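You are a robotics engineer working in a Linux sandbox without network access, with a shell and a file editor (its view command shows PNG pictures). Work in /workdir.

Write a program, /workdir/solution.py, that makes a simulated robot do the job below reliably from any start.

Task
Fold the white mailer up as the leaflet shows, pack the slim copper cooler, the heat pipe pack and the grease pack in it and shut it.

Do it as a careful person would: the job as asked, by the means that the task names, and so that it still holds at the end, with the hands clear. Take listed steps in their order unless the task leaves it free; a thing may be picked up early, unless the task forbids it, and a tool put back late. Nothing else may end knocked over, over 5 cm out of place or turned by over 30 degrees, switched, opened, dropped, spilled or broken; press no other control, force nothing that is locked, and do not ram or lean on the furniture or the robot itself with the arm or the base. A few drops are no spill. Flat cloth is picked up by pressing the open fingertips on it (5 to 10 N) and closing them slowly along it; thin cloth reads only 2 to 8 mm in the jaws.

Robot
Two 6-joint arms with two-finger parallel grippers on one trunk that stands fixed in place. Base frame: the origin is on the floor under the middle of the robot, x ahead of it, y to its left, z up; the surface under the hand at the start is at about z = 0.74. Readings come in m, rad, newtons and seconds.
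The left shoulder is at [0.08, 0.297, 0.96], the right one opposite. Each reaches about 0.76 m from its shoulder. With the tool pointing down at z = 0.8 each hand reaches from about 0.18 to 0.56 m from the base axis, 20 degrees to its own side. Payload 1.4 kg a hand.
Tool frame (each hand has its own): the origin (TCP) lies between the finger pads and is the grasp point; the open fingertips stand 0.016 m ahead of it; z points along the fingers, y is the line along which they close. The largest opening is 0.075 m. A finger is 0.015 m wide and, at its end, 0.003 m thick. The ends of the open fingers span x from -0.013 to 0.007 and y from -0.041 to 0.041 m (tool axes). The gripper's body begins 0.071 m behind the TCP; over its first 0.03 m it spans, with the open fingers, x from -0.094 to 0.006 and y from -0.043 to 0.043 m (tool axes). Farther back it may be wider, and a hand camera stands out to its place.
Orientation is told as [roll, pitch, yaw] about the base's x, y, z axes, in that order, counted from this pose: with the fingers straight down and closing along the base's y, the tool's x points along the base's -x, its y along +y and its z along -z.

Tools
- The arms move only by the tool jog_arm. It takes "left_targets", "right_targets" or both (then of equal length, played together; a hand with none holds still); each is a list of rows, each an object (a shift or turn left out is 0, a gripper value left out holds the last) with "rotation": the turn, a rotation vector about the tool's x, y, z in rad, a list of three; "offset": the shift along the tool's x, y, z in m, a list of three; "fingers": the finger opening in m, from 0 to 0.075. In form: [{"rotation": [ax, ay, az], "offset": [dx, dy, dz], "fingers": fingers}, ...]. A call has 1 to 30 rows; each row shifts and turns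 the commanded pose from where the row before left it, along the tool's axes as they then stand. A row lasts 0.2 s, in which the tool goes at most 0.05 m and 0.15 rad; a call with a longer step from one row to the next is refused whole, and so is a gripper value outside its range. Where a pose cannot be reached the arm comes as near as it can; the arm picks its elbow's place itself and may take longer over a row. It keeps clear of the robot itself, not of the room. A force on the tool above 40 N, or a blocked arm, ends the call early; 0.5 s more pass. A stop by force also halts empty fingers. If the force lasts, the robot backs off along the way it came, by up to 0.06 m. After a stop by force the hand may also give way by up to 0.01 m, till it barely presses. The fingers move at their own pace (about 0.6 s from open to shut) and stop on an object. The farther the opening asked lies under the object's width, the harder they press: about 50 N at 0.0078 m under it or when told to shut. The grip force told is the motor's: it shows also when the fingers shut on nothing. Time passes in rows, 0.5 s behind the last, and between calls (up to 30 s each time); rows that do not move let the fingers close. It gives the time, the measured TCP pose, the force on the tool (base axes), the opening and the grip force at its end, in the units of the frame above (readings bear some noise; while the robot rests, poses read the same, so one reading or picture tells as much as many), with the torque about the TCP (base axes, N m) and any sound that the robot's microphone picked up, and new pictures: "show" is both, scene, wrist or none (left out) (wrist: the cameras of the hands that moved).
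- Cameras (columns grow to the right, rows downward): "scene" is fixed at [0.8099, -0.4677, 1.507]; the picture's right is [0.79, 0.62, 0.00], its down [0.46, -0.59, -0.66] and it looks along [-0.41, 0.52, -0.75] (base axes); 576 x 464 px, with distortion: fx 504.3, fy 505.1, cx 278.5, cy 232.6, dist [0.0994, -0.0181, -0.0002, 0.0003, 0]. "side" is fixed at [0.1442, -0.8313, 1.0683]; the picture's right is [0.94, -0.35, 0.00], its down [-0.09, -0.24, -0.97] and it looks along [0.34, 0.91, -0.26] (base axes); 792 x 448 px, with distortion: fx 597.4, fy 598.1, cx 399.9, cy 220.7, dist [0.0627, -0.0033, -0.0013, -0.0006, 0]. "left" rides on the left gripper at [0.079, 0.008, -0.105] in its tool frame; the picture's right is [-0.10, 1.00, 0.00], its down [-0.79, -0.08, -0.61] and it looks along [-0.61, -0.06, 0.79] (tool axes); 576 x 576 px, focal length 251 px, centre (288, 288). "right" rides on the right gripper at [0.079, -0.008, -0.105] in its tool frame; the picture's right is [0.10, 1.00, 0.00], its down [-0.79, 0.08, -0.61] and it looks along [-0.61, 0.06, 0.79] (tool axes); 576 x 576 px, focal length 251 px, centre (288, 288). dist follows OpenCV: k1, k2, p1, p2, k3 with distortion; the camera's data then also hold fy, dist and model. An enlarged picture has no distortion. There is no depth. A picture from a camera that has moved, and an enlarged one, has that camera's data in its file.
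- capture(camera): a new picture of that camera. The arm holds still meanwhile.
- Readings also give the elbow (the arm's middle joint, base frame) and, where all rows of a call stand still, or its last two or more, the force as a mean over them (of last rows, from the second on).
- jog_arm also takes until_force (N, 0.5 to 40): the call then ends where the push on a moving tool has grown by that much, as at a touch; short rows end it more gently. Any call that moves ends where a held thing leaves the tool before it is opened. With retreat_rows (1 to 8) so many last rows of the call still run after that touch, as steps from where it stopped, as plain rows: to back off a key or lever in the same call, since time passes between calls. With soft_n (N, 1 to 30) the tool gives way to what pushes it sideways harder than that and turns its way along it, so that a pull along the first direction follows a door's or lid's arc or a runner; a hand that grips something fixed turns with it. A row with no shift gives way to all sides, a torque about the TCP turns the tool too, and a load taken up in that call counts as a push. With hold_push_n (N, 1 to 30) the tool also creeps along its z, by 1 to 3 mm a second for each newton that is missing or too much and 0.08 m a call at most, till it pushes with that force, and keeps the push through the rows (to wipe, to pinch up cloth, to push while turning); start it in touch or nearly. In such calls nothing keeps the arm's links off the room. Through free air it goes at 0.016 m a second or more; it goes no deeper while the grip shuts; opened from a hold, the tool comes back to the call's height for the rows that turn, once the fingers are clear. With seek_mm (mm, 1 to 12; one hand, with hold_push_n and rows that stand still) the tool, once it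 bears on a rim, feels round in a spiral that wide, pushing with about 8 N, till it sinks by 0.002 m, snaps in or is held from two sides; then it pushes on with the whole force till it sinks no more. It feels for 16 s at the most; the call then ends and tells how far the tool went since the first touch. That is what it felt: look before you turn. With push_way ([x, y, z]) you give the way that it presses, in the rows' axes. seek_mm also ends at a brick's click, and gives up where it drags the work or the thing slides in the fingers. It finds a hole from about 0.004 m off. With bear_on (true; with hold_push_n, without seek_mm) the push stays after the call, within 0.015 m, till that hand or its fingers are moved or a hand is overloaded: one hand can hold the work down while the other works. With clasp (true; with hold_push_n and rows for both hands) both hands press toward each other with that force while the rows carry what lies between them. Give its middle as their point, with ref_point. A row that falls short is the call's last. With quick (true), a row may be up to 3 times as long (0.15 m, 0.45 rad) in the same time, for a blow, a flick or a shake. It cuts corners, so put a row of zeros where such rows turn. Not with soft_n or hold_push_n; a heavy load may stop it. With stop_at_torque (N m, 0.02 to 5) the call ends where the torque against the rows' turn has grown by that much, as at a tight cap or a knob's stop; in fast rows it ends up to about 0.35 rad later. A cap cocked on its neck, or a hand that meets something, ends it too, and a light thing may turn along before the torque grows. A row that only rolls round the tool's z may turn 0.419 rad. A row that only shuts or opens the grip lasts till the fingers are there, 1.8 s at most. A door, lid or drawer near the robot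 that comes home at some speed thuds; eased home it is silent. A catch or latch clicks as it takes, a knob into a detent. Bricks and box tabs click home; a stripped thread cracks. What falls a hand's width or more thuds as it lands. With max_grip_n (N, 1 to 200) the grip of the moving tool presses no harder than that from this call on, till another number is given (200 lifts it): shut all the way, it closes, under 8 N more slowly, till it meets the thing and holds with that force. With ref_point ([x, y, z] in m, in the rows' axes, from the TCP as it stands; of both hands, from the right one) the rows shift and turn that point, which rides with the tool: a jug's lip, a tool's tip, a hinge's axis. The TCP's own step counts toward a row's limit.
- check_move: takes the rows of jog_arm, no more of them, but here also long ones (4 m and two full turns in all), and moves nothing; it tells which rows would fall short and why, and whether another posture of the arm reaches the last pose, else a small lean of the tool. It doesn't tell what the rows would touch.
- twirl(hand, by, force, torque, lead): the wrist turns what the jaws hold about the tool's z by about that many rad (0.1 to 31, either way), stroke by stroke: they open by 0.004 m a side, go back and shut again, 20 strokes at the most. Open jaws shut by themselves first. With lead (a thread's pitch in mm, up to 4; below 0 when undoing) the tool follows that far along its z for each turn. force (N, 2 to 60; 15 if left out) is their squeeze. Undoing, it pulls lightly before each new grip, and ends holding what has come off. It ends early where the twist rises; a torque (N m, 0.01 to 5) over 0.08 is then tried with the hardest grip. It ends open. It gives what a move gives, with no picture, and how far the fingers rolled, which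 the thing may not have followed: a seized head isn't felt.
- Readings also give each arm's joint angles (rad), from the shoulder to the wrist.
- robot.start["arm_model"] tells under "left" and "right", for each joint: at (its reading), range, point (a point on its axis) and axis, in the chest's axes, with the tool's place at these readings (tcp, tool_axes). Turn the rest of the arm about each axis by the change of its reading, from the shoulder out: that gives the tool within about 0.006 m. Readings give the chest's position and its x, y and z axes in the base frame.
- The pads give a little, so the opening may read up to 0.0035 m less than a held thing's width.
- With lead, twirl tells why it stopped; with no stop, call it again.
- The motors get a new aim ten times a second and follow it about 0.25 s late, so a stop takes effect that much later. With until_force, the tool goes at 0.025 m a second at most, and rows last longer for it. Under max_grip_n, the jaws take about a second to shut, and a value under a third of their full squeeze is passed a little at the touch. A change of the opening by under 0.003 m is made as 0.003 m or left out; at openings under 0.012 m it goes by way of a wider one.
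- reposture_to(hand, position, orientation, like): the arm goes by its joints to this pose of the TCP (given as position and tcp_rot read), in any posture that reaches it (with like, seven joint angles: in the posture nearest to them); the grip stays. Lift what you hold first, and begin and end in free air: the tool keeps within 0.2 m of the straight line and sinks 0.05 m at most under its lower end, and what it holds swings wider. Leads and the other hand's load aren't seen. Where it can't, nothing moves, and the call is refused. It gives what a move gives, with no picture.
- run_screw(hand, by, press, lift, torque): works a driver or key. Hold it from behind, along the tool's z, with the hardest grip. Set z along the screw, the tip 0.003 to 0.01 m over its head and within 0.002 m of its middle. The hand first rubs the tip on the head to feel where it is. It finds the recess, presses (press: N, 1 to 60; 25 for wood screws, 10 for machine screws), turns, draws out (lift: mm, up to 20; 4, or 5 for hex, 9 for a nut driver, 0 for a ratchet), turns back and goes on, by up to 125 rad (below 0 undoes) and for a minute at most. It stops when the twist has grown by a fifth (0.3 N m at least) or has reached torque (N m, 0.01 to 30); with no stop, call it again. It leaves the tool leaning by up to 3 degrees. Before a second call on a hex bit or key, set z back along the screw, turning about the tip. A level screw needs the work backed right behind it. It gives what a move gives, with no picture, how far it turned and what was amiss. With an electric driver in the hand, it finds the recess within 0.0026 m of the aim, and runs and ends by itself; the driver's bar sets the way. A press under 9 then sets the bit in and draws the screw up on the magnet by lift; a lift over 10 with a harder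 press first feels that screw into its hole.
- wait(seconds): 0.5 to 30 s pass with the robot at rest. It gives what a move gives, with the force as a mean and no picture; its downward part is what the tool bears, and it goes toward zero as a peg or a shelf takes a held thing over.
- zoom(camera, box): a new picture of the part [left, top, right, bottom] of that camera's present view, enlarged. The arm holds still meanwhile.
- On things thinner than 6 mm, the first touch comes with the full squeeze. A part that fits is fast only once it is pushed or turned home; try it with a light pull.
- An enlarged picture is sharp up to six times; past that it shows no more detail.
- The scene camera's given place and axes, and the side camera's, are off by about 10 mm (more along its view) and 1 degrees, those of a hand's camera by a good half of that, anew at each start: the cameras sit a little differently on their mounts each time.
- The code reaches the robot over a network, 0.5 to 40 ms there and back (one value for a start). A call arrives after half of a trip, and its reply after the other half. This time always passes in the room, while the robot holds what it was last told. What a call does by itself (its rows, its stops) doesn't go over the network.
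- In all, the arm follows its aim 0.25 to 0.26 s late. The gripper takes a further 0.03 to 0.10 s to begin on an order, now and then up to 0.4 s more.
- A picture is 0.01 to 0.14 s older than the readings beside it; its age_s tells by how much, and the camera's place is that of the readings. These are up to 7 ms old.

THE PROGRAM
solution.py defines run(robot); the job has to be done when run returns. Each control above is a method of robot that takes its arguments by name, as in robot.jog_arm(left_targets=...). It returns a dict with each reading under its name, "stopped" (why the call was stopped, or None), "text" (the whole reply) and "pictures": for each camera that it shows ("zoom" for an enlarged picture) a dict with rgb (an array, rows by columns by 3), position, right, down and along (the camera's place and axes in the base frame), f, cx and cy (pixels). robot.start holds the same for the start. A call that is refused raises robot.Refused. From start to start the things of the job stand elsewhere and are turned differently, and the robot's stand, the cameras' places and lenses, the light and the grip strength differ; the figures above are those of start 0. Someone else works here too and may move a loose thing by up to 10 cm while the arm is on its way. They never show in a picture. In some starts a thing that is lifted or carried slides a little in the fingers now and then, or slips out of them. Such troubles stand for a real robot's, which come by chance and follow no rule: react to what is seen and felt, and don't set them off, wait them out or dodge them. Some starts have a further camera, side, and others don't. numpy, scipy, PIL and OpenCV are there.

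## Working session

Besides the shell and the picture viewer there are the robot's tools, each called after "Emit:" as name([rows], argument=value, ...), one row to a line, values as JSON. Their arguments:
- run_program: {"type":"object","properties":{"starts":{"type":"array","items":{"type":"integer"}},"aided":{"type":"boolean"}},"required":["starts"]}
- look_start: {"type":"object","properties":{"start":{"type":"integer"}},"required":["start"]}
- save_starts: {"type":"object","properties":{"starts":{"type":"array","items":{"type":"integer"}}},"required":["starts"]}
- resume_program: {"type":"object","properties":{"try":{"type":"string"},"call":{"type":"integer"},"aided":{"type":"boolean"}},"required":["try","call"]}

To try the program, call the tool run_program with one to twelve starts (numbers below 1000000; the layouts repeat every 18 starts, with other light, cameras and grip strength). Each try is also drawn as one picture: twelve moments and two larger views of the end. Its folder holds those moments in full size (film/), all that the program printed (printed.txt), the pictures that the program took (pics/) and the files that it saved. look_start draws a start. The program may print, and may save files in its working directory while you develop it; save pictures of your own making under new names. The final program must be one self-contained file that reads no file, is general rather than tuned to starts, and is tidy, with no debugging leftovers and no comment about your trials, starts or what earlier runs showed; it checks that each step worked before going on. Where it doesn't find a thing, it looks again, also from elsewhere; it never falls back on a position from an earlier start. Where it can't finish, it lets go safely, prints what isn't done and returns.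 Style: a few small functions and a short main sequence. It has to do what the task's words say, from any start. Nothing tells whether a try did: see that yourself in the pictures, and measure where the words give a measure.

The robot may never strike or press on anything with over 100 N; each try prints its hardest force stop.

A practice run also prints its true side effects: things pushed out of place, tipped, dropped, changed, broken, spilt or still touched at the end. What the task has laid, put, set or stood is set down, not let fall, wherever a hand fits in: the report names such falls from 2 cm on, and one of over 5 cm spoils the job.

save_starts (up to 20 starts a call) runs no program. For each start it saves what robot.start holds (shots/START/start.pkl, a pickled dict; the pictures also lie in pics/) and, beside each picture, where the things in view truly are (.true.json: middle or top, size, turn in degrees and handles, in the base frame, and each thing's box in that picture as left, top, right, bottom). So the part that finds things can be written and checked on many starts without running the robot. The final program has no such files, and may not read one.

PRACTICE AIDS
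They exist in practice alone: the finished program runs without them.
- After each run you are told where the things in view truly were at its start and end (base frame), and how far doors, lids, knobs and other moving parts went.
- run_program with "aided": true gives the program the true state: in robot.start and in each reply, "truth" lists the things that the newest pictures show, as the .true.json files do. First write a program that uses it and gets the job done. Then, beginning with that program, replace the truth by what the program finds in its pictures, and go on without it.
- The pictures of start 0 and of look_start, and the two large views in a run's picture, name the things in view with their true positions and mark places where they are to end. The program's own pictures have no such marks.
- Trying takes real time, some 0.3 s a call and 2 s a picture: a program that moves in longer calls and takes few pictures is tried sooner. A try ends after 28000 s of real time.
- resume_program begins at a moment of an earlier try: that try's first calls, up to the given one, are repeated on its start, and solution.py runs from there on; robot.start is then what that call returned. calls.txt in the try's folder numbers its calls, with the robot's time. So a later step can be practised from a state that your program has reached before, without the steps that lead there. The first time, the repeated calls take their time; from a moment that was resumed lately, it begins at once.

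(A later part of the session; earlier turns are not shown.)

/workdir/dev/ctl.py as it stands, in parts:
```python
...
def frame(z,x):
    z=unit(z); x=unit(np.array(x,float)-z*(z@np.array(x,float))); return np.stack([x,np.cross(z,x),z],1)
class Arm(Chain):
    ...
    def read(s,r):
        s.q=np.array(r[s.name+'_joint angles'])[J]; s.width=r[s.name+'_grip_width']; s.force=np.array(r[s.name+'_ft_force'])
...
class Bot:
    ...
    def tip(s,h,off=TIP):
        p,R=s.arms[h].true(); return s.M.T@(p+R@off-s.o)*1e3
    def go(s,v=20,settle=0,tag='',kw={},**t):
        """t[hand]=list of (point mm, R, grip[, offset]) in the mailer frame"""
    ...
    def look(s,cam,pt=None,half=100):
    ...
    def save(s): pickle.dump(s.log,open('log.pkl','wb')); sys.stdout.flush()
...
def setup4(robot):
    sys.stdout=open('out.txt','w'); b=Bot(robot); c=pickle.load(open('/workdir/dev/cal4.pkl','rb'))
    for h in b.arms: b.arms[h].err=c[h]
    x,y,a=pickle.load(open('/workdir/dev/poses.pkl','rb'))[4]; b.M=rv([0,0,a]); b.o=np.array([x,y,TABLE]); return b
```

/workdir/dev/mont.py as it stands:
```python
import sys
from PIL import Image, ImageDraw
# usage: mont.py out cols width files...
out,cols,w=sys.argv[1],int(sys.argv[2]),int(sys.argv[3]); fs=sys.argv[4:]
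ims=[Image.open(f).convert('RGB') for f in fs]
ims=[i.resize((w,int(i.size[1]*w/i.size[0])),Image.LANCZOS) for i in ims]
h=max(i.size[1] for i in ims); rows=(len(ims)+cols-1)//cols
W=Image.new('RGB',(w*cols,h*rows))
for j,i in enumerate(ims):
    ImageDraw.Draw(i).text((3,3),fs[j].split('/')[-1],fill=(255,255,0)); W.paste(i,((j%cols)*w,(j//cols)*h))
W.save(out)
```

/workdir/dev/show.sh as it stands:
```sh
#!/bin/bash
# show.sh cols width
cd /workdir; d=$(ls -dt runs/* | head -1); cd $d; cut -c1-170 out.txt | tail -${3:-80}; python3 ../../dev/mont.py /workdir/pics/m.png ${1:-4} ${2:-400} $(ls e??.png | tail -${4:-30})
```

Emit:
run_program(starts=[4], aided=true)

```text
start 4: the program ran to its end; ended at 114 s after 75 calls; force stops 0; side effects: parcel front is still touched; parcel right front ear is still touched; picture: runs/019_start4/film.png
truly, at the start (base frame, m): white mailer middle [0.359, 0.013, 0.741], turned -90.0 degrees; slim copper cooler middle [0.464, 0.322, 0.748], turned 128.0 degrees; white mailer inside top [0.363, 0.013, 0.743], turned -90.0 degrees; heat pipe pack middle [0.448, -0.297, 0.748], turned -32.0 degrees; grease pack middle [0.633, 0.233, 0.748], turned -173.0 degrees; white mailer right outer wall middle [0.358, -0.115, 0.741], turned to -0.0 degrees (shut 90.0, open 0.0); white mailer right front ear middle [0.269, -0.101, 0.741], turned to -0.0 degrees (shut 90.0, open 0.0); white mailer right wall top middle [0.358, -0.152, 0.741], turned to 0.0 degrees (shut 90.0, open 0.0); white mailer right inner wall middle [0.358, -0.189, 0.741], turned to 0.0 degrees (shut 90.0, open 0.0); white mailer right back ear middle [0.448, -0.103, 0.741], turned to 0.0 degrees (shut 90.0, open 0.0); white mailer front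 wall middle [0.269, 0.014, 0.741], turned to 0.0 degrees (shut 90.0, open 0.0); white mailer back wall middle [0.45, 0.012, 0.741], turned to -0.0 degrees (shut 90.0, open 0.0); white mailer right lid wing middle [0.538, -0.096, 0.741], turned to 0.0 degrees (shut 90.0, open 0.0); white mailer left front ear middle [0.271, 0.129, 0.741], turned to -0.0 degrees (shut 90.0, open 0.0); white mailer lid middle [0.539, 0.011, 0.741], turned to -0.0 degrees (shut 90.0, open 0.0); white mailer left outer wall middle [0.361, 0.14, 0.741], turned to -0.0 degrees (shut 90.0, open 0.0)
truly, at the end (base frame, m): white mailer middle [0.36, 0.01, 0.742], turned -91.0 degrees; slim copper cooler middle [0.464, 0.322, 0.748], turned 128.0 degrees; white mailer inside top [0.364, 0.01, 0.743], turned -91.0 degrees; heat pipe pack middle [0.448, -0.297, 0.748], turned -32.0 degrees; grease pack middle [0.633, 0.233, 0.748], turned -173.0 degrees; white mailer front wall middle [0.27, 0.011, 0.741], turned to 0.0 degrees (shut 90.0, open 0.0); white mailer right front ear middle [0.27, -0.104, 0.742], turned to 0.1 degrees (shut 90.0, open 0.0); white mailer right wall top middle [0.359, -0.155, 0.742], turned to -0.0 degrees (shut 90.0, open 0.0); white mailer right outer wall middle [0.359, -0.118, 0.742], turned to 0.0 degrees (shut 90.0, open 0.0); white mailer right inner wall middle [0.358, -0.192, 0.742], turned to 0.0 degrees (shut 90.0, open 0.0); white mailer left front ear middle [0.272, 0.126, 0.742], turned to 0.0 degrees (shut 90.0, open 0.0); white mailer left outer wall middle [0.362, 0.137, 0.742], turned to 0.0 degrees (shut 90.0, open 0.0); white mailer back wall middle [0.451, 0.009, 0.742], turned to -0.0 degrees (shut 90.0, open 0.0); white mailer left wall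 top middle [0.362, 0.175, 0.742], turned to -0.0 degrees (shut 90.0, open 0.0); white mailer right back ear middle [0.448, -0.106, 0.742], turned to 0.0 degrees (shut 90.0, open 0.0); white mailer left back ear middle [0.451, 0.124, 0.742], turned to 0.0 degrees (shut 90.0, open 0.0)
truly, parts that move: white mailer right outer wall turns from 90 (shut) to 0 (open) degrees: -0 at the start, -0 to -0 on the way, 0 at the end; white mailer right front ear turns from 90 (shut) to 0 (open) degrees: -0 at the start, -0 to 7.4 on the way, 0.1 at the end; white mailer right wall top turns from 90 (shut) to 0 (open) degrees: 0 at the start, 0 to 0 on the way, -0 at the end; white mailer right inner wall turns from 90 (shut) to 0 (open) degrees: 0 at the start, 0 to 0 on the way, 0 at the end; white mailer right back ear turns from 90 (shut) to 0 (open) degrees: 0 at the start, 0 to 0 on the way, 0 at the end; white mailer front wall turns from 90 (shut) to 0 (open) degrees: 0 at the start, 0 to 0 on the way, 0 at the end; white mailer back wall turns from 90 (shut) to 0 (open) degrees: -0 at the start, -0 to -0 on the way, -0 at the end; white mailer right lid wing turns from 90 (shut) to 0 (open) degrees: 0 at the start, 0 to 0 on the way, 0 at the end
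```

```bash
cd /workdir; bash dev/show.sh 7 260 | cut -c1-100
```

```text
 r [147. -80. 100.] err [ 0.2 -0.9 -1.7] F [1.8 1.3 3.4] q [ 38.  17. 114.  46.  88.  39.] w 75.0 t 
 l [-175.  -80.  100.] err [ 0.4 -4.9 -3.3] F [-1.4 -0.5  3.5] q [ -3.  12. 136.  33.  45.  -4.] w 0
 r [147. -80.  10.] err [-0.6  0.9  0.1] F [ 0.4 -0.6 -3.2] q [ 38.  28. 121.  26.  88.  39.] w 75.0
      outer [146.4 -79.1  10.1] inner [ 71.6 -79.3  14.2] gf 0.1
 r [147. -80. -24.] err [ 0.4 -3.  21.1] F [ 2.5 -0.5 23.8] q [ 38.  31. 122.  24.  88.  39.] w 75.0
      outer [147.4 -83.   -2.9] inner [ 72.5 -83.2   0.6] gf 0.0
 r [147. -80. -24.] err [ 1.8 -2.5 21.1] F [ 5.3 -2.2 23.8] q [ 38.  31. 122.  24.  88.  39.] w 67.3
      outer [144.9 -82.5  -2.7] inner [ 77.7 -82.8   0.2] gf 10.7
  >> e01  | ([0.359, 0.01, 0.742], -90.0, 0)
 r [ 77.7 -80.  -21. ] err [ 0.3 -1.9 22. ] F [ 7.4 -1.6 18. ] q [ 39.  32. 118.  28.  89.  40.] w 6
      outer [145.1 -81.7   1.3] inner [ 78.  -81.9   1. ] gf 10.0
  >> e02 RFE=3.4 | ([0.359, 0.01, 0.742], -90.0, 0)
 r [ 77.7 -80.  -21. ] err [ 0.6 -2.1 21.8] F [ 7.9 -2.  18.2] q [ 40.  33. 116.  32.  91.  41.] w 6
      outer [145.2 -82.1   4.6] inner [ 78.5 -82.1   0.8] gf 8.9
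  >> e03 RFE=7 | ([0.359, 0.01, 0.742], -90.0, 0)
 r [ 77.7 -80.  -21. ] err [-3.6 -0.7 19.8] F [ 3.3 -1.7 12.7] q [ 45.  39. 105.  44. 100.  47.] w 4
      outer [128.  -80.4  13. ] inner [ 85.2 -80.6   1.7] gf 0.0
  >> e04 RFE=3.6 | ([0.359, 0.01, 0.742], -90.0, 0)
 r [ 77.7 -80.  -21. ] err [-1.9 -1.6 17.6] F [ 4.8 -4.5  8.6] q [ 50.  50.  89.  62. 108.  54.] w 4
      outer [122.7 -80.8  23.7] inner [ 87.2 -81.4   3.1] gf 0.1
  >> e05 RFE=3.6 | ([0.359, 0.009, 0.742], -90.0, 0)
 r [ 77.7 -80.  -21. ] err [ 9.9 -1.2 25.4] F [ 3.9 -1.6 12.3] q [ 50.  50.  89.  66. 111.  54.] w 7
      outer [146.7 -79.1  43.6] inner [ 84.6 -81.3   2.5] gf 0.1
  >> e06 RFE=3.6 | ([0.359, 0.009, 0.742], -90.0, 0)
 r [ 77.7 -80.   70. ] err [-0.3 -1.2 -2.1] F [-5.6  4.5 -1.4] q [ 43.  27. 107.  51.  98.  45.] w 7
      outer [147.4 -80.9  80.5] inner [ 73.6 -81.2  67.2] gf 0.0
  >> e07 RFE=3.6 | ([0.359, 0.01, 0.742], -90.0, 0)
 r [160. -80.  50.] err [ 1.6 -2.6 -1.8] F [-0.5 -0.2  4.3] q [  9.  18. 141.  11.  51.  13.] w 0.0 
 l [-10. -80.  15.] err [ 0.4 -2.2 -0.9] F [-3.8 -3.3  5. ] q [ 31.  32. 139. -22.  53.  42.] w 0.0 
 r [160. -80.   3.] err [-0.  -5.4 -0.7] F [1.  0.8 3.7] q [  9.  30. 142.  -2.  51.  13.] w 0.0 t 3
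 l [-10. -80. -15.] err [12.   1.9 18. ] F [-4.6 -3.5 12.3] q [ 31.  38. 137. -30.  50.  43.] w 0.0 
 r [117.  -80.   32.2] err [ 4.   2.1 -3.7] F [ 0.2 -0.1 -5.7] q [ 18.  23. 141.  -1.  55.  25.] w 0
  >> e08 RFE=5 | ([0.36, 0.011, 0.742], -91.0, 0)
 r [145. -80.   4.] err [-0.7 -7.7  0.6] F [-0.6  0.1  3. ] q [ 12.  30. 142.  -4.  51.  17.] w 0.0 
  >> e09 RFE=1.7 | ([0.36, 0.011, 0.742], -91.0, 0)
 r [104.4 -80.   39.5] err [-1.3  0.3  0. ] F [ 1.2  0.  -5.6] q [ 21.  22. 140.  -2.  53.  28.] w 0
  >> e10 RFE=3.2 | ([0.36, 0.011, 0.742], -91.0, 0)
 r [145. -80.   4.] err [-2.7 -5.2  0.6] F [-2.1  1.2  4.8] q [ 13.  29. 142.  -5.  51.  18.] w 0.0 
  >> e11 RFE=1.7 | ([0.36, 0.011, 0.742], -91.0, 0)
 r [ 90. -80.  42.] err [-3.   1.5  0.7] F [ 2.  -0.5 -1.9] q [ 24.  21. 140.  -4.  55.  32.] w 0.0 
  >> e12 RFE=3.3 | ([0.36, 0.011, 0.742], -91.0, 0)
 r [145. -80.   4.] err [-3.3 -3.9 -0. ] F [-1.7 -0.1  3.3] q [ 13.  30. 142.  -5.  51.  18.] w 0.0 
  >> e13 RFE=1.2 | ([0.36, 0.011, 0.742], -91.0, 0)
 r [ 75.6 -80.   39.5] err [-2.2 -0.2  0.5] F [ 3.3 -4.5  3.6] q [ 27.  23. 139.  -6.  56.  35.] w 0
  >> e14 RFE=3.3 | ([0.36, 0.011, 0.742], -91.0, 0)
 r [145. -80.   4.] err [-3.  -3.7  0.2] F [-1.9 -2.   3.2] q [ 13.  29. 142.  -6.  51.  18.] w 0.0 
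  >> e15 RFE=1.5 | ([0.36, 0.011, 0.742], -91.0, 0)
 r [ 63.  -80.   32.2] err [-3.2  2.   0.6] F [ 4.4 -4.1  3.6] q [ 29.  25. 138.  -9.  56.  37.] w 0
  >> e16 RFE=3.3 | ([0.36, 0.011, 0.742], -91.0, 0)
 r [145. -80.   4.] err [-2.9 -5.6 -0.1] F [-1.4 -1.5  4.1] q [ 13.  30. 142.  -5.  51.  18.] w 0.0 
  >> e17 RFE=1.1 | ([0.36, 0.01, 0.742], -91.0, 0)
 r [ 53.6 -80.   21. ] err [-2.4  1.  -0.3] F [ 3.5 -2.6  3.6] q [ 31.  28. 137. -12.  57.  39.] w 0
  >> e18 RFE=3.3 | ([0.36, 0.01, 0.742], -91.0, 0)
 r [145. -80.   4.] err [-2.6 -4.1  0.4] F [-1.8 -1.3  3.3] q [ 13.  30. 142.  -5.  51.  18.] w 0.0 
  >> e19 RFE=1.2 | ([0.36, 0.01, 0.742], -91.0, 0)
  >> e20 RFE=0.9 | ([0.36, 0.01, 0.742], -91.0, 0)
  >> e21  | ([0.36, 0.01, 0.742], -91.0, 0)
```

View /workdir/pics/m.png

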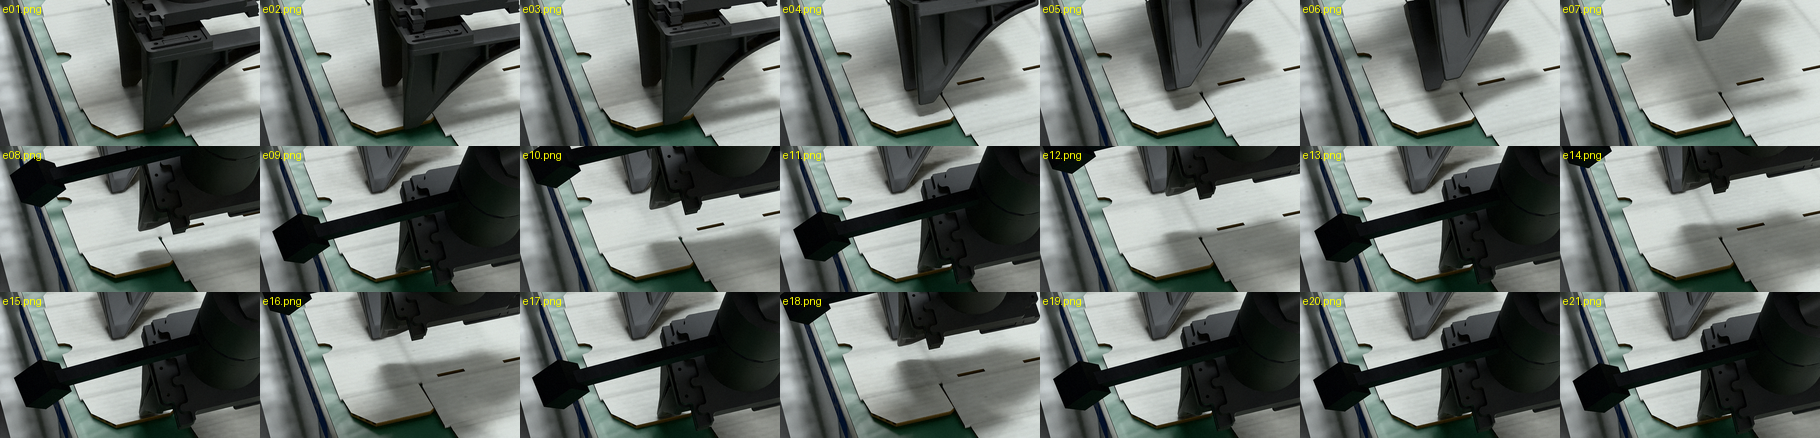

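```bash
cd /workdir; cat > solution.py <<'E'
import sys; sys.path.insert(0,'/workdir/dev')
from ctl import *
def run(robot):
    b=setup4(robot); d=np.radians; c=lambda a:np.cos(d(a)); s=lambda a:np.sin(d(a))
    RF=lambda al:frame([-c(al),0,-s(al)],[0,-1,0]); 
    IN=lambda g:[.001,g/2,.016]; OUTF=lambda g:[.001,-g/2,.016]
    see=lambda:b.look('side',[100,-85,20],60)
    def rep(): w=b.R.width; print('      outer',b.tip('right',np.array(OUTF(w))),'inner',b.tip('right',np.array(IN(w))),'gf',b.last['right_finger_force'])
    R=RF(87); Y=-80; F,Z=9,-18
    RL=frame([1,0,-1],[0,-1,0])
    b.go(v=40,right=([147,Y,100],R,0.075,OUTF(.075)),left=([-175,Y,100],RL,0.0))
    for seq in (((89,90,91,92,93,94,95,96,97),),((89,90,91,92,93,94),range(95,106,2),range(106,121,2))):
        b.go(right=([148,Y,10],R,0.075,OUTF(.075)),settle=2)
        b.go(v=6,right=([148,Y,Z],R,0.075,OUTF(.075))); rep()
        b.go(v=6,right=([148,Y,Z],R,0.04,OUTF(.075)),kw=dict(max_grip_n=F)); rep(); see()
        w=b.R.width; x=b.tip('right',np.array(IN(w)))[0]
        for als in seq:
            b.go(v=6,right=[([x,Y,Z+3],RF(al),.04,IN(w)) for al in als]); rep(); see()
        b.go(v=6,right=([x,Y,Z+3],RF(als[-1]),.075,IN(w)),kw=dict(max_grip_n=200)); rep(); see()
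        b.go(v=10,right=([x,Y,50],RF(90),.075,IN(w))); see()
    R=RF(50)
    b.go(right=([160,Y,50],R,0.0),left=([-10,Y,15],RL,0.0))
    b.go(right=([160,Y,3],R,0.0),left=([-10,Y,-15],RL,0.0),)
    arc=lambda a,r,R:([90+r*c(a),Y,r*s(a)],R,0.0)
    for A in (50,70,90,110,130,150):
        b.go(v=10,right=[([135,Y,4],R,0.0)]+[arc(a,42,R) for a in range(20,A+1,10)]); see()
        b.go(v=10,right=[arc(a,46,R) for a in range(A,9,-10)]+[([155,Y,4],R,0.)]); see()
    robot.wait(seconds=10); see()
    robot.wait(seconds=30); see()
    b.save()
E
```

```text
(no output)
```

Emit:
run_program(starts=[4], aided=true)

```text
start 4: the program ran to its end; ended at 130 s after 92 calls; force stops 0; side effects: parcel front is still touched; picture: runs/020_start4/film.png
truly, at the start (base frame, m): white mailer middle [0.359, 0.013, 0.741], turned -90.0 degrees; slim copper cooler middle [0.464, 0.322, 0.748], turned 128.0 degrees; white mailer inside top [0.363, 0.013, 0.743], turned -90.0 degrees; heat pipe pack middle [0.448, -0.297, 0.748], turned -32.0 degrees; grease pack middle [0.633, 0.233, 0.748], turned -173.0 degrees; white mailer right outer wall middle [0.358, -0.115, 0.741], turned to -0.0 degrees (shut 90.0, open 0.0); white mailer right front ear middle [0.269, -0.101, 0.741], turned to -0.0 degrees (shut 90.0, open 0.0); white mailer right wall top middle [0.358, -0.152, 0.741], turned to 0.0 degrees (shut 90.0, open 0.0); white mailer right inner wall middle [0.358, -0.189, 0.741], turned to 0.0 degrees (shut 90.0, open 0.0); white mailer right back ear middle [0.448, -0.103, 0.741], turned to 0.0 degrees (shut 90.0, open 0.0); white mailer front wall middle [0.269, 0.014, 0.741], turned to 0.0 degrees (shut 90.0, open 0.0); white mailer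 back wall middle [0.45, 0.012, 0.741], turned to -0.0 degrees (shut 90.0, open 0.0); white mailer right lid wing middle [0.538, -0.096, 0.741], turned to 0.0 degrees (shut 90.0, open 0.0); white mailer left front ear middle [0.271, 0.129, 0.741], turned to -0.0 degrees (shut 90.0, open 0.0); white mailer lid middle [0.539, 0.011, 0.741], turned to -0.0 degrees (shut 90.0, open 0.0); white mailer left outer wall middle [0.361, 0.14, 0.741], turned to -0.0 degrees (shut 90.0, open 0.0)
truly, at the end (base frame, m): white mailer middle [0.358, 0.008, 0.742], turned -90.0 degrees; slim copper cooler middle [0.464, 0.322, 0.748], turned 128.0 degrees; white mailer inside top [0.362, 0.008, 0.743], turned -90.0 degrees; heat pipe pack middle [0.448, -0.297, 0.748], turned -32.0 degrees; grease pack middle [0.633, 0.233, 0.748], turned -173.0 degrees; white mailer front wall middle [0.268, 0.008, 0.741], turned to 0.0 degrees (shut 90.0, open 0.0); white mailer right front ear middle [0.269, -0.107, 0.741], turned to 0.0 degrees (shut 90.0, open 0.0); white mailer right wall top middle [0.358, -0.157, 0.742], turned to -0.0 degrees (shut 90.0, open 0.0); white mailer right outer wall middle [0.358, -0.12, 0.742], turned to 0.0 degrees (shut 90.0, open 0.0); white mailer right inner wall middle [0.358, -0.194, 0.742], turned to -0.0 degrees (shut 90.0, open 0.0); white mailer left front ear middle [0.269, 0.123, 0.742], turned to 0.0 degrees (shut 90.0, open 0.0); white mailer left outer wall middle [0.358, 0.135, 0.742], turned to 0.0 degrees (shut 90.0, open 0.0); white mailer back wall middle [0.449, 0.007, 0.742], turned to -0.0 degrees (shut 90.0, open 0.0); white mailer left wall top middle [0.359, 0.172, 0.742], turned to -0.0 degrees (shut 90.0, open 0.0); white mailer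 right back ear middle [0.447, -0.108, 0.742], turned to 0.0 degrees (shut 90.0, open 0.0); white mailer left back ear middle [0.448, 0.122, 0.742], turned to 0.0 degrees (shut 90.0, open 0.0)
truly, parts that move: white mailer right outer wall turns from 90 (shut) to 0 (open) degrees: -0 at the start, -0 to -0 on the way, 0 at the end; white mailer right front ear turns from 90 (shut) to 0 (open) degrees: -0 at the start, -0 to 7.9 on the way, 0 at the end; white mailer right wall top turns from 90 (shut) to 0 (open) degrees: 0 at the start, 0 to 0 on the way, -0 at the end; white mailer right inner wall turns from 90 (shut) to 0 (open) degrees: 0 at the start, 0 to 0 on the way, -0 at the end; white mailer right back ear turns from 90 (shut) to 0 (open) degrees: 0 at the start, 0 to 0 on the way, 0 at the end; white mailer front wall turns from 90 (shut) to 0 (open) degrees: 0 at the start, 0 to 0 on the way, 0 at the end; white mailer back wall turns from 90 (shut) to 0 (open) degrees: -0 at the start, -0 to -0 on the way, -0 at the end; white mailer right lid wing turns from 90 (shut) to 0 (open) degrees: 0 at the start, 0 to 0 on the way, 0 at the end
```

```bash
cd /workdir; bash dev/show.sh 7 260 | cut -c1-100 | grep -v '^ r'
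```

```text
 l [-175.  -80.  100.] err [ 0.4 -4.9 -3.3] F [-1.4 -0.5  3.5] q [ -3.  12. 136.  33.  45.  -4.] w 0
      outer [148.1 -82.5  -2.3] inner [ 73.2 -82.6   1.5] gf 0.1
      outer [144.7 -82.4  -2.2] inner [ 79.4 -82.7   0.8] gf 6.6
  >> e01  | ([0.359, 0.01, 0.742], -90.0, 0)
      outer [127.5 -81.3   6. ] inner [ 86.  -81.5   1.4] gf 0.0
  >> e02  | ([0.359, 0.008, 0.742], -90.0, 0)
      outer [157.8 -81.1  13.8] inner [ 84.5 -81.1   1.3] gf 0.0
  >> e03  | ([0.359, 0.009, 0.742], -90.0, 0)
  >> e04  | ([0.358, 0.01, 0.742], -90.0, 0)
      outer [147.6 -82.1  -2.4] inner [ 73.  -81.8   1.3] gf 0.0
      outer [146.1 -82.5  -2.3] inner [ 80.1 -81.9   0.6] gf 7.2
  >> e05  | ([0.358, 0.009, 0.742], -90.0, 0)
      outer [146.5 -81.9   5.6] inner [ 80.7 -81.4   1.3] gf 6.3
  >> e06 RFE=8 | ([0.358, 0.009, 0.742], -90.0, 0)
      outer [128.9 -80.9  12.9] inner [ 87.  -81.1   2.1] gf 0.1
  >> e07  | ([0.358, 0.008, 0.742], -90.0, 0)
      outer [122.6 -80.7  23.3] inner [ 87.6 -81.1   3.3] gf 0.0
  >> e08  | ([0.358, 0.007, 0.742], -90.0, 0)
      outer [148.8 -80.1  44.2] inner [ 86.  -81.7   3.9] gf 0.0
  >> e09  | ([0.358, 0.007, 0.742], -90.0, 0)
  >> e10  | ([0.357, 0.007, 0.742], -90.0, 0)
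 l [-10. -80.  15.] err [ 2.  -0.3  0.1] F [-4.  -3.3  4.7] q [ 31.  32. 138. -22.  53.  42.] w 0.0 
 l [-10. -80. -15.] err [13.   4.2 17.6] F [-4.9 -2.6 12.1] q [ 31.  39. 137. -30.  50.  44.] w 0.0 
  >> e11  | ([0.357, 0.006, 0.742], -90.0, 0)
  >> e12  | ([0.357, 0.006, 0.742], -90.0, 0)
  >> e13  | ([0.358, 0.007, 0.742], -90.0, 0)
  >> e14  | ([0.358, 0.007, 0.742], -90.0, 0)
  >> e15  | ([0.358, 0.008, 0.742], -90.0, 0)
  >> e16  | ([0.358, 0.008, 0.742], -90.0, 0)
  >> e17  | ([0.358, 0.008, 0.742], -90.0, 0)
  >> e18  | ([0.358, 0.008, 0.742], -90.0, 0)
  >> e19  | ([0.358, 0.008, 0.742], -90.0, 0)
  >> e20  | ([0.358, 0.008, 0.742], -90.0, 0)
  >> e21  | ([0.358, 0.008, 0.742], -90.0, 0)
  >> e22  | ([0.358, 0.008, 0.742], -90.0, 0)
  >> e23  | ([0.358, 0.008, 0.742], -90.0, 0)
  >> e24  | ([0.358, 0.008, 0.742], -90.0, 0)
```

View /workdir/pics/m.png

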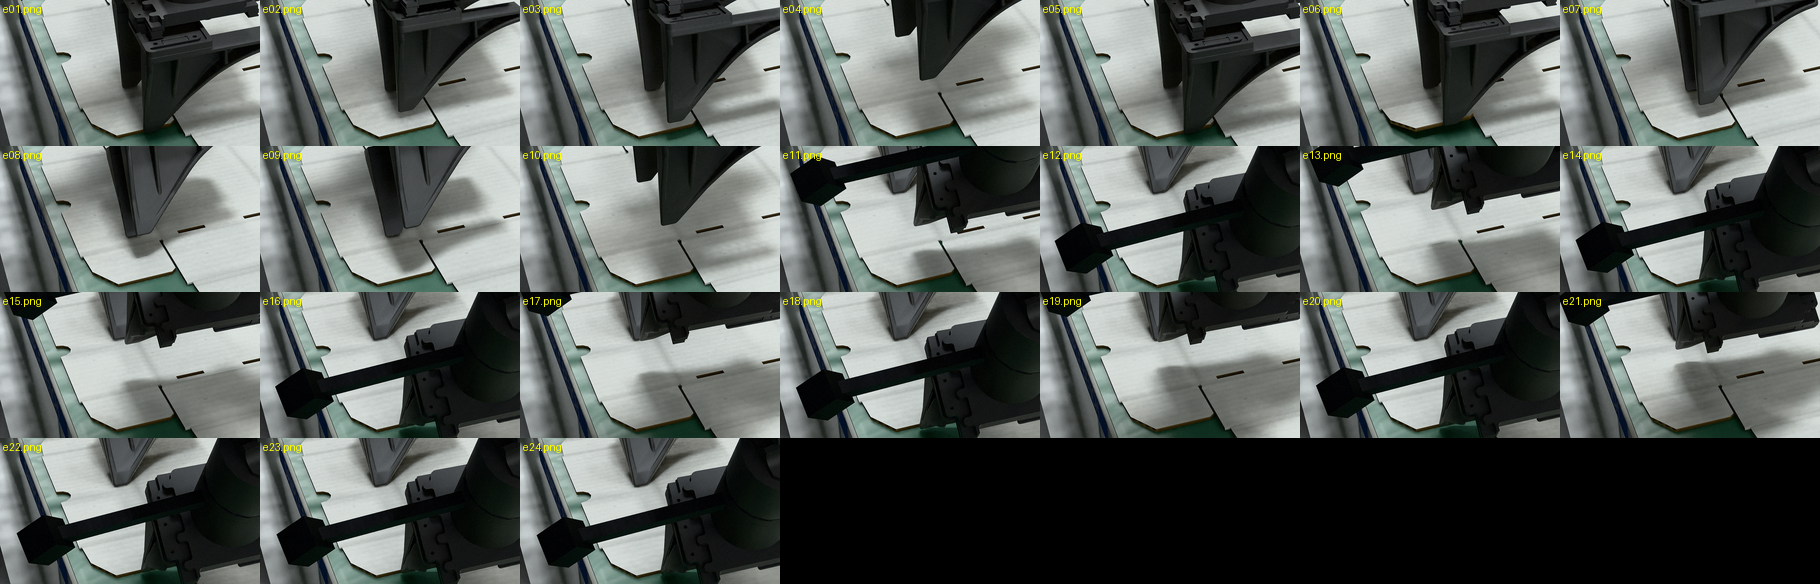

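```bash
cd /workdir; python3 - <<'E'
import pickle,glob
for r in ('018','019','020'):
    L=pickle.load(open(glob.glob(f'runs/{r}*/log.pkl')[0],'rb'))
    for n,p,last,tr in L[:7]:
        print(r,n,last['clock'],[t['now'] for t in tr if t['name'].endswith('right front ear')],last['right_grip_width'],last['right_finger_force'],last['right_ft_force'],last['right_moment'],last['right_joint angles'])
E
```

```text
018 e01 14.0 [-0.0] 0.0669 10.0 [-2.3, -5.4, 24.5] [-0.31, -0.16, 0.06] [0.667, 0.538, 0.0, 2.122, 0.415, 1.532, 0.689]
018 e02 15.5 [3.8] 0.0667 9.4 [-3.7, -8.6, 18.6] [0.61, -0.1, 0.0] [0.681, 0.567, 0.0, 2.059, 0.499, 1.56, 0.702]
018 e03 16.7 [7.9] 0.0665 9.0 [-2.0, -8.1, 18.5] [0.59, 0.0, 0.04] [0.702, 0.588, 0.0, 2.012, 0.56, 1.599, 0.724]
018 e04 19.1 [4.9] 0.0443 0.1 [-1.8, -0.5, 12.1] [0.29, 0.21, 0.11] [0.824, 0.745, 0.0, 1.744, 0.878, 1.799, 0.862]
018 e05 21.2 [4.9] 0.0401 0.1 [-4.5, -4.9, 6.9] [0.23, 0.07, 0.03] [0.925, 1.035, 0.0, 1.328, 1.326, 1.972, 1.044]
018 e06 22.9 [4.9] 0.0386 0.0 [-12.5, -21.1, 16.4] [2.16, -1.34, -0.08] [0.963, 1.197, 0.0, 1.065, 1.52, 2.044, 1.086]
018 e07 23.8 [4.9] 0.0728 0.0 [-3.2, -5.4, 1.2] [1.08, -0.72, -0.07] [0.96, 1.162, 0.0, 1.065, 1.522, 2.084, 1.038]
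019 e01 14.0 [-0.0] 0.0673 10.7 [-2.2, -5.3, 23.8] [-0.27, -0.14, -0.05] [0.667, 0.539, 0.0, 2.121, 0.417, 1.531, 0.684]
019 e02 15.5 [3.4] 0.0671 10.0 [-1.7, -7.4, 18.0] [0.62, 0.02, 0.1] [0.679, 0.565, 0.0, 2.063, 0.494, 1.557, 0.696]
019 e03 17.1 [7.4] 0.0669 8.9 [-2.1, -7.9, 18.2] [0.62, 0.04, 0.08] [0.7, 0.583, 0.0, 2.023, 0.55, 1.595, 0.721]
019 e04 20.8 [3.6] 0.0443 0.0 [-1.7, -3.3, 12.7] [0.15, 0.14, 0.05] [0.792, 0.686, 0.0, 1.836, 0.768, 1.744, 0.822]
019 e05 24.7 [3.6] 0.041 0.1 [-4.5, -4.8, 8.6] [0.27, 0.06, 0.07] [0.878, 0.874, 0.0, 1.557, 1.089, 1.892, 0.949]
019 e06 26.1 [3.6] 0.0745 0.1 [-1.6, -3.9, 12.3] [0.34, 0.04, 0.01] [0.88, 0.874, 0.0, 1.545, 1.147, 1.937, 0.951]
019 e07 29.0 [3.6] 0.075 0.0 [4.5, 5.6, -1.4] [-0.13, 0.01, -0.09] [0.759, 0.464, 0.0, 1.864, 0.89, 1.703, 0.782]
020 e01 13.8 [-0.0] 0.0654 6.6 [-3.4, -4.3, 19.5] [-0.35, -0.17, -0.07] [0.665, 0.534, 0.0, 2.126, 0.414, 1.531, 0.681]
020 e02 17.3 [0.1] 0.0418 0.0 [-2.7, -2.6, 10.9] [0.11, 0.07, 0.09] [0.737, 0.609, 0.0, 1.97, 0.604, 1.642, 0.757]
020 e03 18.7 [0.1] 0.0743 0.0 [-0.8, -5.1, 14.9] [0.48, -0.03, -0.02] [0.726, 0.606, 0.0, 1.965, 0.653, 1.684, 0.754]
020 e04 21.0 [0.1] 0.0747 0.1 [4.4, 5.1, -2.0] [-0.01, -0.15, -0.1] [0.682, 0.41, 0.0, 2.054, 0.634, 1.571, 0.696]
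020 e05 31.9 [0.1] 0.0661 7.2 [-0.9, -4.4, 20.1] [-0.28, -0.17, 0.07] [0.658, 0.538, 0.0, 2.122, 0.421, 1.527, 0.688]
020 e06 34.1 [7.9] 0.0659 6.3 [-3.7, -7.3, 13.3] [0.49, -0.05, -0.02] [0.702, 0.574, 0.0, 2.032, 0.546, 1.609, 0.731]
020 e07 36.3 [0.0] 0.0433 0.1 [-2.8, -4.9, 9.0] [0.22, 0.09, 0.15] [0.789, 0.677, 0.0, 1.85, 0.757, 1.742, 0.819]
```

```bash
cd /workdir; cat > solution.py <<'E'
import sys; sys.path.insert(0,'/workdir/dev')
from ctl import *
def run(robot):
    b=setup4(robot); d=np.radians; c=lambda a:np.cos(d(a)); s=lambda a:np.sin(d(a))
    RF=lambda al:frame([-c(al),0,-s(al)],[0,-1,0]); 
    IN=lambda g:[.001,g/2,.016]; OUTF=lambda g:[.001,-g/2,.016]
    see=lambda:b.look('side',[100,-85,20],60)
    def rep(): w=b.R.width; print('      outer',b.tip('right',np.array(OUTF(w))),'inner',b.tip('right',np.array(IN(w))),'gf',b.last['right_finger_force'])
    R=RF(86.5); Y=-80; F,Z=10,-20; G=.057
    RL=frame([1,0,-1],[0,-1,0])
    b.go(v=40,right=([147,Y,100],R,G,OUTF(G)),left=([-175,Y,100],RL,0.0))
    b.go(right=([148,Y,10],R,G,OUTF(G)),settle=2)
    b.go(v=6,right=([148,Y,Z],R,G,OUTF(G))); rep()
    b.go(v=6,right=([148,Y,Z],R,0.03,OUTF(G)),kw=dict(max_grip_n=F)); rep(); see()
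    w=b.R.width; x=b.tip('right',np.array(IN(w)))[0]
    for als in ((89,90,91,92,93,94),range(95,106,2),range(106,121,2)):
        b.go(v=6,right=[([x,Y,Z+3],RF(al),.03,IN(w)) for al in als]); rep(); see()
    b.go(v=6,right=([x,Y,6],RF(120),.03,IN(w))); rep(); see()
    b.go(v=6,right=([x-5,Y,12],RF(120),.075,IN(w)),kw=dict(max_grip_n=200)); rep(); see()
    b.go(v=10,right=([x-10,Y,50],RF(100),.075,IN(w))); see()
    R=RF(50)
    b.go(right=([160,Y,50],R,0.0),left=([-10,Y,15],RL,0.0))
    b.go(right=([160,Y,3],R,0.0),left=([-10,Y,-15],RL,0.0),)
    arc=lambda a,r,R:([90+r*c(a),Y,r*s(a)],R,0.0)
    for A in (50,70,90,110,130,150):
        b.go(v=10,right=[([135,Y,4],R,0.0)]+[arc(a,42,R) for a in range(20,A+1,10)]); see()
        b.go(v=10,right=[arc(a,46,R) for a in range(A,9,-10)]+[([155,Y,4],R,0.)]); see()
    robot.wait(seconds=10); see()
    robot.wait(seconds=30); see()
    b.save()
E
```

```text
(no output)
```

Emit:
run_program(starts=[4], aided=true)

```text
start 4: the program ran to its end; ended at 114 s after 75 calls; force stops 0; side effects: parcel front is still touched; picture: runs/021_start4/film.png
truly, at the start (base frame, m): white mailer middle [0.359, 0.013, 0.741], turned -90.0 degrees; slim copper cooler middle [0.464, 0.322, 0.748], turned 128.0 degrees; white mailer inside top [0.363, 0.013, 0.743], turned -90.0 degrees; heat pipe pack middle [0.448, -0.297, 0.748], turned -32.0 degrees; grease pack middle [0.633, 0.233, 0.748], turned -173.0 degrees; white mailer right outer wall middle [0.358, -0.115, 0.741], turned to -0.0 degrees (shut 90.0, open 0.0); white mailer right front ear middle [0.269, -0.101, 0.741], turned to -0.0 degrees (shut 90.0, open 0.0); white mailer right wall top middle [0.358, -0.152, 0.741], turned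 to 0.0 degrees (shut 90.0, open 0.0); white mailer right inner wall middle [0.358, -0.189, 0.741], turned to 0.0 degrees (shut 90.0, open 0.0); white mailer right back ear middle [0.448, -0.103, 0.741], turned to 0.0 degrees (shut 90.0, open 0.0); white mailer front wall middle [0.269, 0.014, 0.741], turned to 0.0 degrees (shut 90.0, open 0.0); white mailer back wall middle [0.45, 0.012, 0.741], turned to -0.0 degrees (shut 90.0, open 0.0); white mailer right lid wing middle [0.538, -0.096, 0.741], turned to 0.0 degrees (shut 90.0, open 0.0); white mailer left front ear middle [0.271, 0.129, 0.741], turned to -0.0 degrees (shut 90.0, open 0.0); white mailer lid middle [0.539, 0.011, 0.741], turned to -0.0 degrees (shut 90.0, open 0.0); white mailer left outer wall middle [0.361, 0.14, 0.741], turned to -0.0 degrees (shut 90.0, open 0.0)
truly, at the end (base frame, m): white mailer middle [0.36, 0.011, 0.742], turned -90.0 degrees; slim copper cooler middle [0.464, 0.322, 0.748], turned 128.0 degrees; white mailer inside top [0.364, 0.011, 0.743], turned -90.0 degrees; heat pipe pack middle [0.448, -0.297, 0.748], turned -32.0 degrees; grease pack middle [0.633, 0.233, 0.748], turned -173.0 degrees; white mailer front wall middle [0.269, 0.011, 0.741], turned to 0.0 degrees (shut 90.0, open 0.0); white mailer right front ear middle [0.27, -0.082, 0.766], turned to 82.3 degrees (shut 90.0, open 0.0); white mailer right wall top middle [0.359, -0.154, 0.742], turned to -0.0 degrees (shut 90.0, open 0.0); white mailer right outer wall middle [0.359, -0.116, 0.742], turned to 0.0 degrees (shut 90.0, open 0.0); white mailer right inner wall middle [0.359, -0.191, 0.742], turned to -0.0 degrees (shut 90.0, open 0.0); white mailer left front ear middle [0.271, 0.126, 0.742],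 turned to 0.0 degrees (shut 90.0, open 0.0); white mailer left outer wall middle [0.36, 0.139, 0.742], turned to 0.0 degrees (shut 90.0, open 0.0); white mailer back wall middle [0.45, 0.011, 0.742], turned to -0.0 degrees (shut 90.0, open 0.0); white mailer left wall top middle [0.36, 0.176, 0.742], turned to -0.0 degrees (shut 90.0, open 0.0); white mailer right back ear middle [0.448, -0.104, 0.742], turned to 0.0 degrees (shut 90.0, open 0.0); white mailer left back ear middle [0.449, 0.126, 0.742], turned to 0.0 degrees (shut 90.0, open 0.0)
truly, parts that move: white mailer right outer wall turns from 90 (shut) to 0 (open) degrees: -0 at the start, -0 to -0 on the way, 0 at the end; white mailer right front ear turns from 90 (shut) to 0 (open) degrees: -0 at the start, -0 to 157.4 on the way, 82.3 at the end; white mailer right wall top turns from 90 (shut) to 0 (open) degrees: 0 at the start, 0 to 0 on the way, -0 at the end; white mailer right inner wall turns from 90 (shut) to 0 (open) degrees: 0 at the start, 0 to 0 on the way, -0 at the end; white mailer right back ear turns from 90 (shut) to 0 (open) degrees: 0 at the start, 0 to 0 on the way, 0 at the end; white mailer front wall turns from 90 (shut) to 0 (open) degrees: 0 at the start, 0 to 0 on the way, 0 at the end; white mailer back wall turns from 90 (shut) to 0 (open) degrees: -0 at the start, -0 to -0 on the way, -0 at the end; white mailer right lid wing turns from 90 (shut) to 0 (open) degrees: 0 at the start, 0 to 0 on the way, 0 at the end
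```

```bash
cd /workdir; bash dev/show.sh 7 260 | cut -c1-100 | grep -v '^ r'
```

```text
 l [-175.  -80.  100.] err [ 0.9 -4.5 -2.3] F [-1.1 -0.5  3.7] q [ -3.  12. 136.  34.  45.  -4.] w 0
      outer [147.9 -81.6  -2.2] inner [ 91.  -81.7   0.9] gf 0.0
      outer [145.1 -81.8  -2.2] inner [ 96.2 -81.7   0.3] gf 8.1
  >> e01  | ([0.359, 0.011, 0.742], -90.0, 0)
      outer [144.5 -81.5   4.2] inner [ 95.5 -81.5   1.2] gf 7.9
  >> e02 RFE=6 | ([0.359, 0.011, 0.742], -90.0, 0)
      outer [142.8 -81.4  14.1] inner [ 95.6 -81.4   1.6] gf 6.7
  >> e03 RFE=18 | ([0.359, 0.011, 0.742], -90.0, 0)
      outer [137.1 -81.6  27.7] inner [ 97.6 -82.4   4.5] gf 9.2
  >> e04 RFE=33 | ([0.358, 0.011, 0.742], -90.0, 0)
      outer [132.5 -80.2  28.9] inner [102.2 -80.5  11.1] gf 0.0
  >> e05 RFE=12 | ([0.359, 0.013, 0.742], -90.0, 0)
      outer [146.5 -78.9  45.4] inner [ 82.4 -78.6   7.1] gf 0.0
  >> e06 RFE=12 | ([0.359, 0.014, 0.742], -90.0, 0)
  >> e07 RFE=12 | ([0.359, 0.014, 0.742], -90.0, 0)
 l [-10. -80.  15.] err [ 1.1 -2.1 -1.3] F [-3.5 -3.6  4.1] q [ 31.  33. 138. -22.  53.  42.] w 0.0 
 l [-10. -80. -15.] err [12.5  2.1 17.7] F [-3.7 -3.1 12.1] q [ 31.  39. 137. -30.  50.  43.] w 0.0 
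  >> e08 RFE=43 | ([0.359, 0.012, 0.742], -90.0, 0)
  >> e09 RFE=20 | ([0.359, 0.012, 0.742], -90.0, 0)
  >> e10 RFE=66 | ([0.359, 0.012, 0.742], -90.0, 0)
  >> e11 RFE=32 | ([0.359, 0.012, 0.742], -90.0, 0)
  >> e12 RFE=93 | ([0.359, 0.012, 0.742], -90.0, 0)
  >> e13 RFE=47 | ([0.359, 0.012, 0.742], -90.0, 0)
  >> e14 RFE=115 | ([0.359, 0.012, 0.742], -90.0, 0)
  >> e15 RFE=59 | ([0.359, 0.012, 0.742], -90.0, 0)
  >> e16 RFE=136 | ([0.359, 0.012, 0.742], -90.0, 0)
  >> e17 RFE=70 | ([0.359, 0.012, 0.742], -90.0, 0)
  >> e18 RFE=157 | ([0.359, 0.011, 0.742], -90.0, 0)
  >> e19 RFE=82 | ([0.359, 0.011, 0.742], -90.0, 0)
  >> e20 RFE=82 | ([0.359, 0.011, 0.742], -90.0, 0)
  >> e21 RFE=82 | ([0.36, 0.011, 0.742], -90.0, 0)
```

View /workdir/pics/m.png

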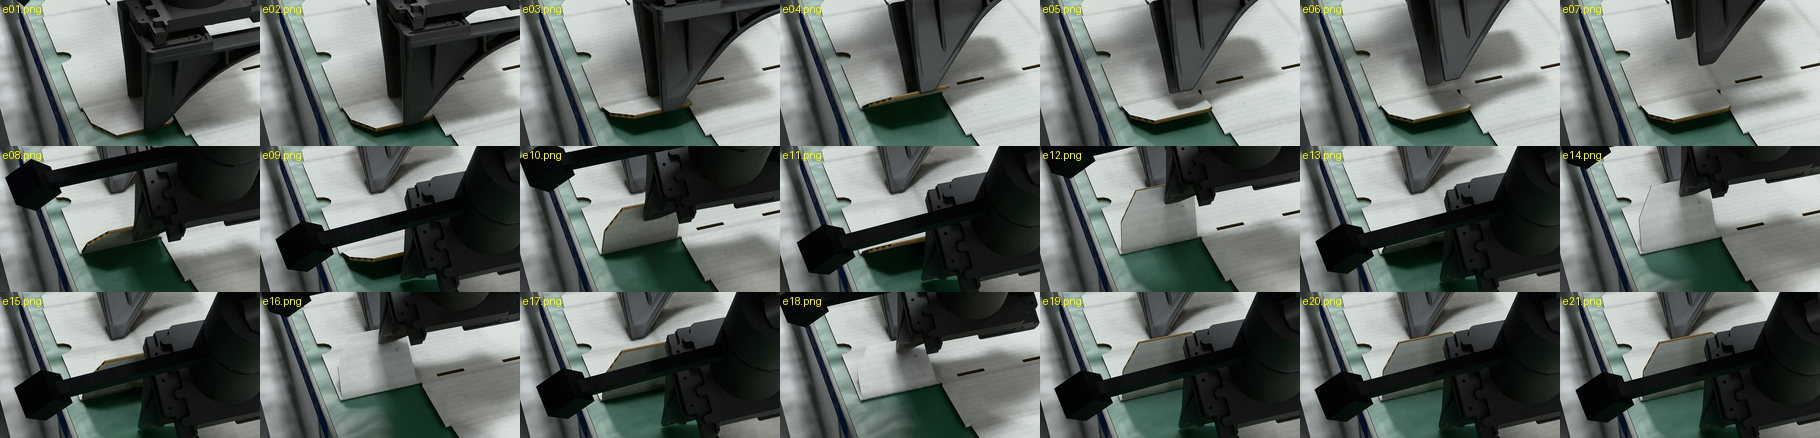

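```bash
cd /workdir; python3 - <<'E'
s=open('solution.py').read()
i=s.index('    for A in (50,70')
s=s[:i]+'''    up=lambda A:b.go(v=10,right=[([135,Y,4],R,0.0)]+[arc(a,42,R) for a in range(20,A+1,10)])
    dn=lambda A:b.go(v=10,right=[arc(a,46,R) for a in range(A,9,-10)]+[([155,Y,4],R,0.)])
    up(90); see(); dn(90); see()
    up(90); see(); robot.wait(seconds=30); robot.wait(seconds=30); see(); dn(90); see()
    up(170); b.go(v=6,right=([50,Y,-12],R,0.)); see(); dn(170); see()
    V=frame([0,0,-1],[0,-1,0])
    for A in (60,30,0):
        b.go(right=[([150,Y,80],R,0.),([70,Y,80],V,0.),([70,Y,42],V,0.)])
        b.go(v=10,right=[([90+42*c(a),Y,42*s(a)+2],V,0.) for a in range(110,A-1,-10)]); see()
        b.go(v=10,right=[([90+42*c(a),Y,42*s(a)+2],V,0.) for a in range(A,121,10)]+[([70,Y,80],V,0.)]); see()
    b.save()
'''
open('solution.py','w').write(s)
E
```

```text
(no output)
```

Emit:
run_program(starts=[4], aided=true)

```text
start 4: the program ran to its end; ended at 150 s after 82 calls; force stops 0; side effects: parcel front is still touched; picture: runs/022_start4/film.png
truly, at the start (base frame, m): white mailer middle [0.359, 0.013, 0.741], turned -90.0 degrees; slim copper cooler middle [0.464, 0.322, 0.748], turned 128.0 degrees; white mailer inside top [0.363, 0.013, 0.743], turned -90.0 degrees; heat pipe pack middle [0.448, -0.297, 0.748], turned -32.0 degrees; grease pack middle [0.633, 0.233, 0.748], turned -173.0 degrees; white mailer right outer wall middle [0.358, -0.115, 0.741], turned to -0.0 degrees (shut 90.0, open 0.0); white mailer right front ear middle [0.269, -0.101, 0.741], turned to -0.0 degrees (shut 90.0, open 0.0); white mailer right wall top middle [0.358, -0.152, 0.741], turned to 0.0 degrees (shut 90.0, open 0.0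); white mailer right inner wall middle [0.358, -0.189, 0.741], turned to 0.0 degrees (shut 90.0, open 0.0); white mailer right back ear middle [0.448, -0.103, 0.741], turned to 0.0 degrees (shut 90.0, open 0.0); white mailer front wall middle [0.269, 0.014, 0.741], turned to 0.0 degrees (shut 90.0, open 0.0); white mailer back wall middle [0.45, 0.012, 0.741], turned to -0.0 degrees (shut 90.0, open 0.0); white mailer right lid wing middle [0.538, -0.096, 0.741], turned to 0.0 degrees (shut 90.0, open 0.0); white mailer left front ear middle [0.271, 0.129, 0.741], turned to -0.0 degrees (shut 90.0, open 0.0); white mailer lid middle [0.539, 0.011, 0.741], turned to -0.0 degrees (shut 90.0, open 0.0); white mailer left outer wall middle [0.361, 0.14, 0.741], turned to -0.0 degrees (shut 90.0, open 0.0)
truly, at the end (base frame, m): white mailer middle [0.36, 0.011, 0.742], turned -90.0 degrees; slim copper cooler middle [0.464, 0.322, 0.748], turned 128.0 degrees; white mailer inside top [0.364, 0.011, 0.743], turned -90.0 degrees; heat pipe pack middle [0.448, -0.297, 0.748], turned -32.0 degrees; grease pack middle [0.633, 0.233, 0.748], turned -173.0 degrees; white mailer front wall middle [0.27, 0.011, 0.741], turned to 0.0 degrees (shut 90.0, open 0.0); white mailer right front ear middle [0.271, -0.101, 0.754], turned to 30.2 degrees (shut 90.0, open 0.0); white mailer left front ear middle [0.271, 0.126, 0.742], turned to 0.0 degrees (shut 90.0, open 0.0); white mailer right outer wall middle [0.36, -0.117, 0.742], turned to 0.0 degrees (shut 90.0, open 0.0); white mailer left outer wall middle [0.36, 0.138, 0.742], turned to 0.0 degrees (shut 90.0, open 0.0); white mailer right wall top middle [0.36, -0.154, 0.742], turned to -0.0 degrees (shut 90.0, open 0.0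); white mailer back wall middle [0.451, 0.011, 0.742], turned to -0.0 degrees (shut 90.0, open 0.0); white mailer left wall top middle [0.36, 0.176, 0.742], turned to -0.0 degrees (shut 90.0, open 0.0); white mailer right inner wall middle [0.36, -0.191, 0.742], turned to -0.0 degrees (shut 90.0, open 0.0); white mailer left back ear middle [0.449, 0.126, 0.742], turned to 0.0 degrees (shut 90.0, open 0.0); white mailer right back ear middle [0.449, -0.104, 0.742], turned to 0.0 degrees (shut 90.0, open 0.0)
truly, parts that move: white mailer right outer wall turns from 90 (shut) to 0 (open) degrees: -0 at the start, -0 to -0 on the way, 0 at the end; white mailer right front ear turns from 90 (shut) to 0 (open) degrees: -0 at the start, -0 to 172 on the way, 30.2 at the end; white mailer right wall top turns from 90 (shut) to 0 (open) degrees: 0 at the start, 0 to 0 on the way, -0 at the end; white mailer right inner wall turns from 90 (shut) to 0 (open) degrees: 0 at the start, 0 to 0 on the way, -0 at the end; white mailer right back ear turns from 90 (shut) to 0 (open) degrees: 0 at the start, 0 to 0 on the way, 0 at the end; white mailer front wall turns from 90 (shut) to 0 (open) degrees: 0 at the start, 0 to 0 on the way, 0 at the end; white mailer back wall turns from 90 (shut) to 0 (open) degrees: -0 at the start, -0 to -0 on the way, -0 at the end; white mailer right lid wing turns from 90 (shut) to 0 (open) degrees: 0 at the start, 0 to 0 on the way, 0 at the end
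```

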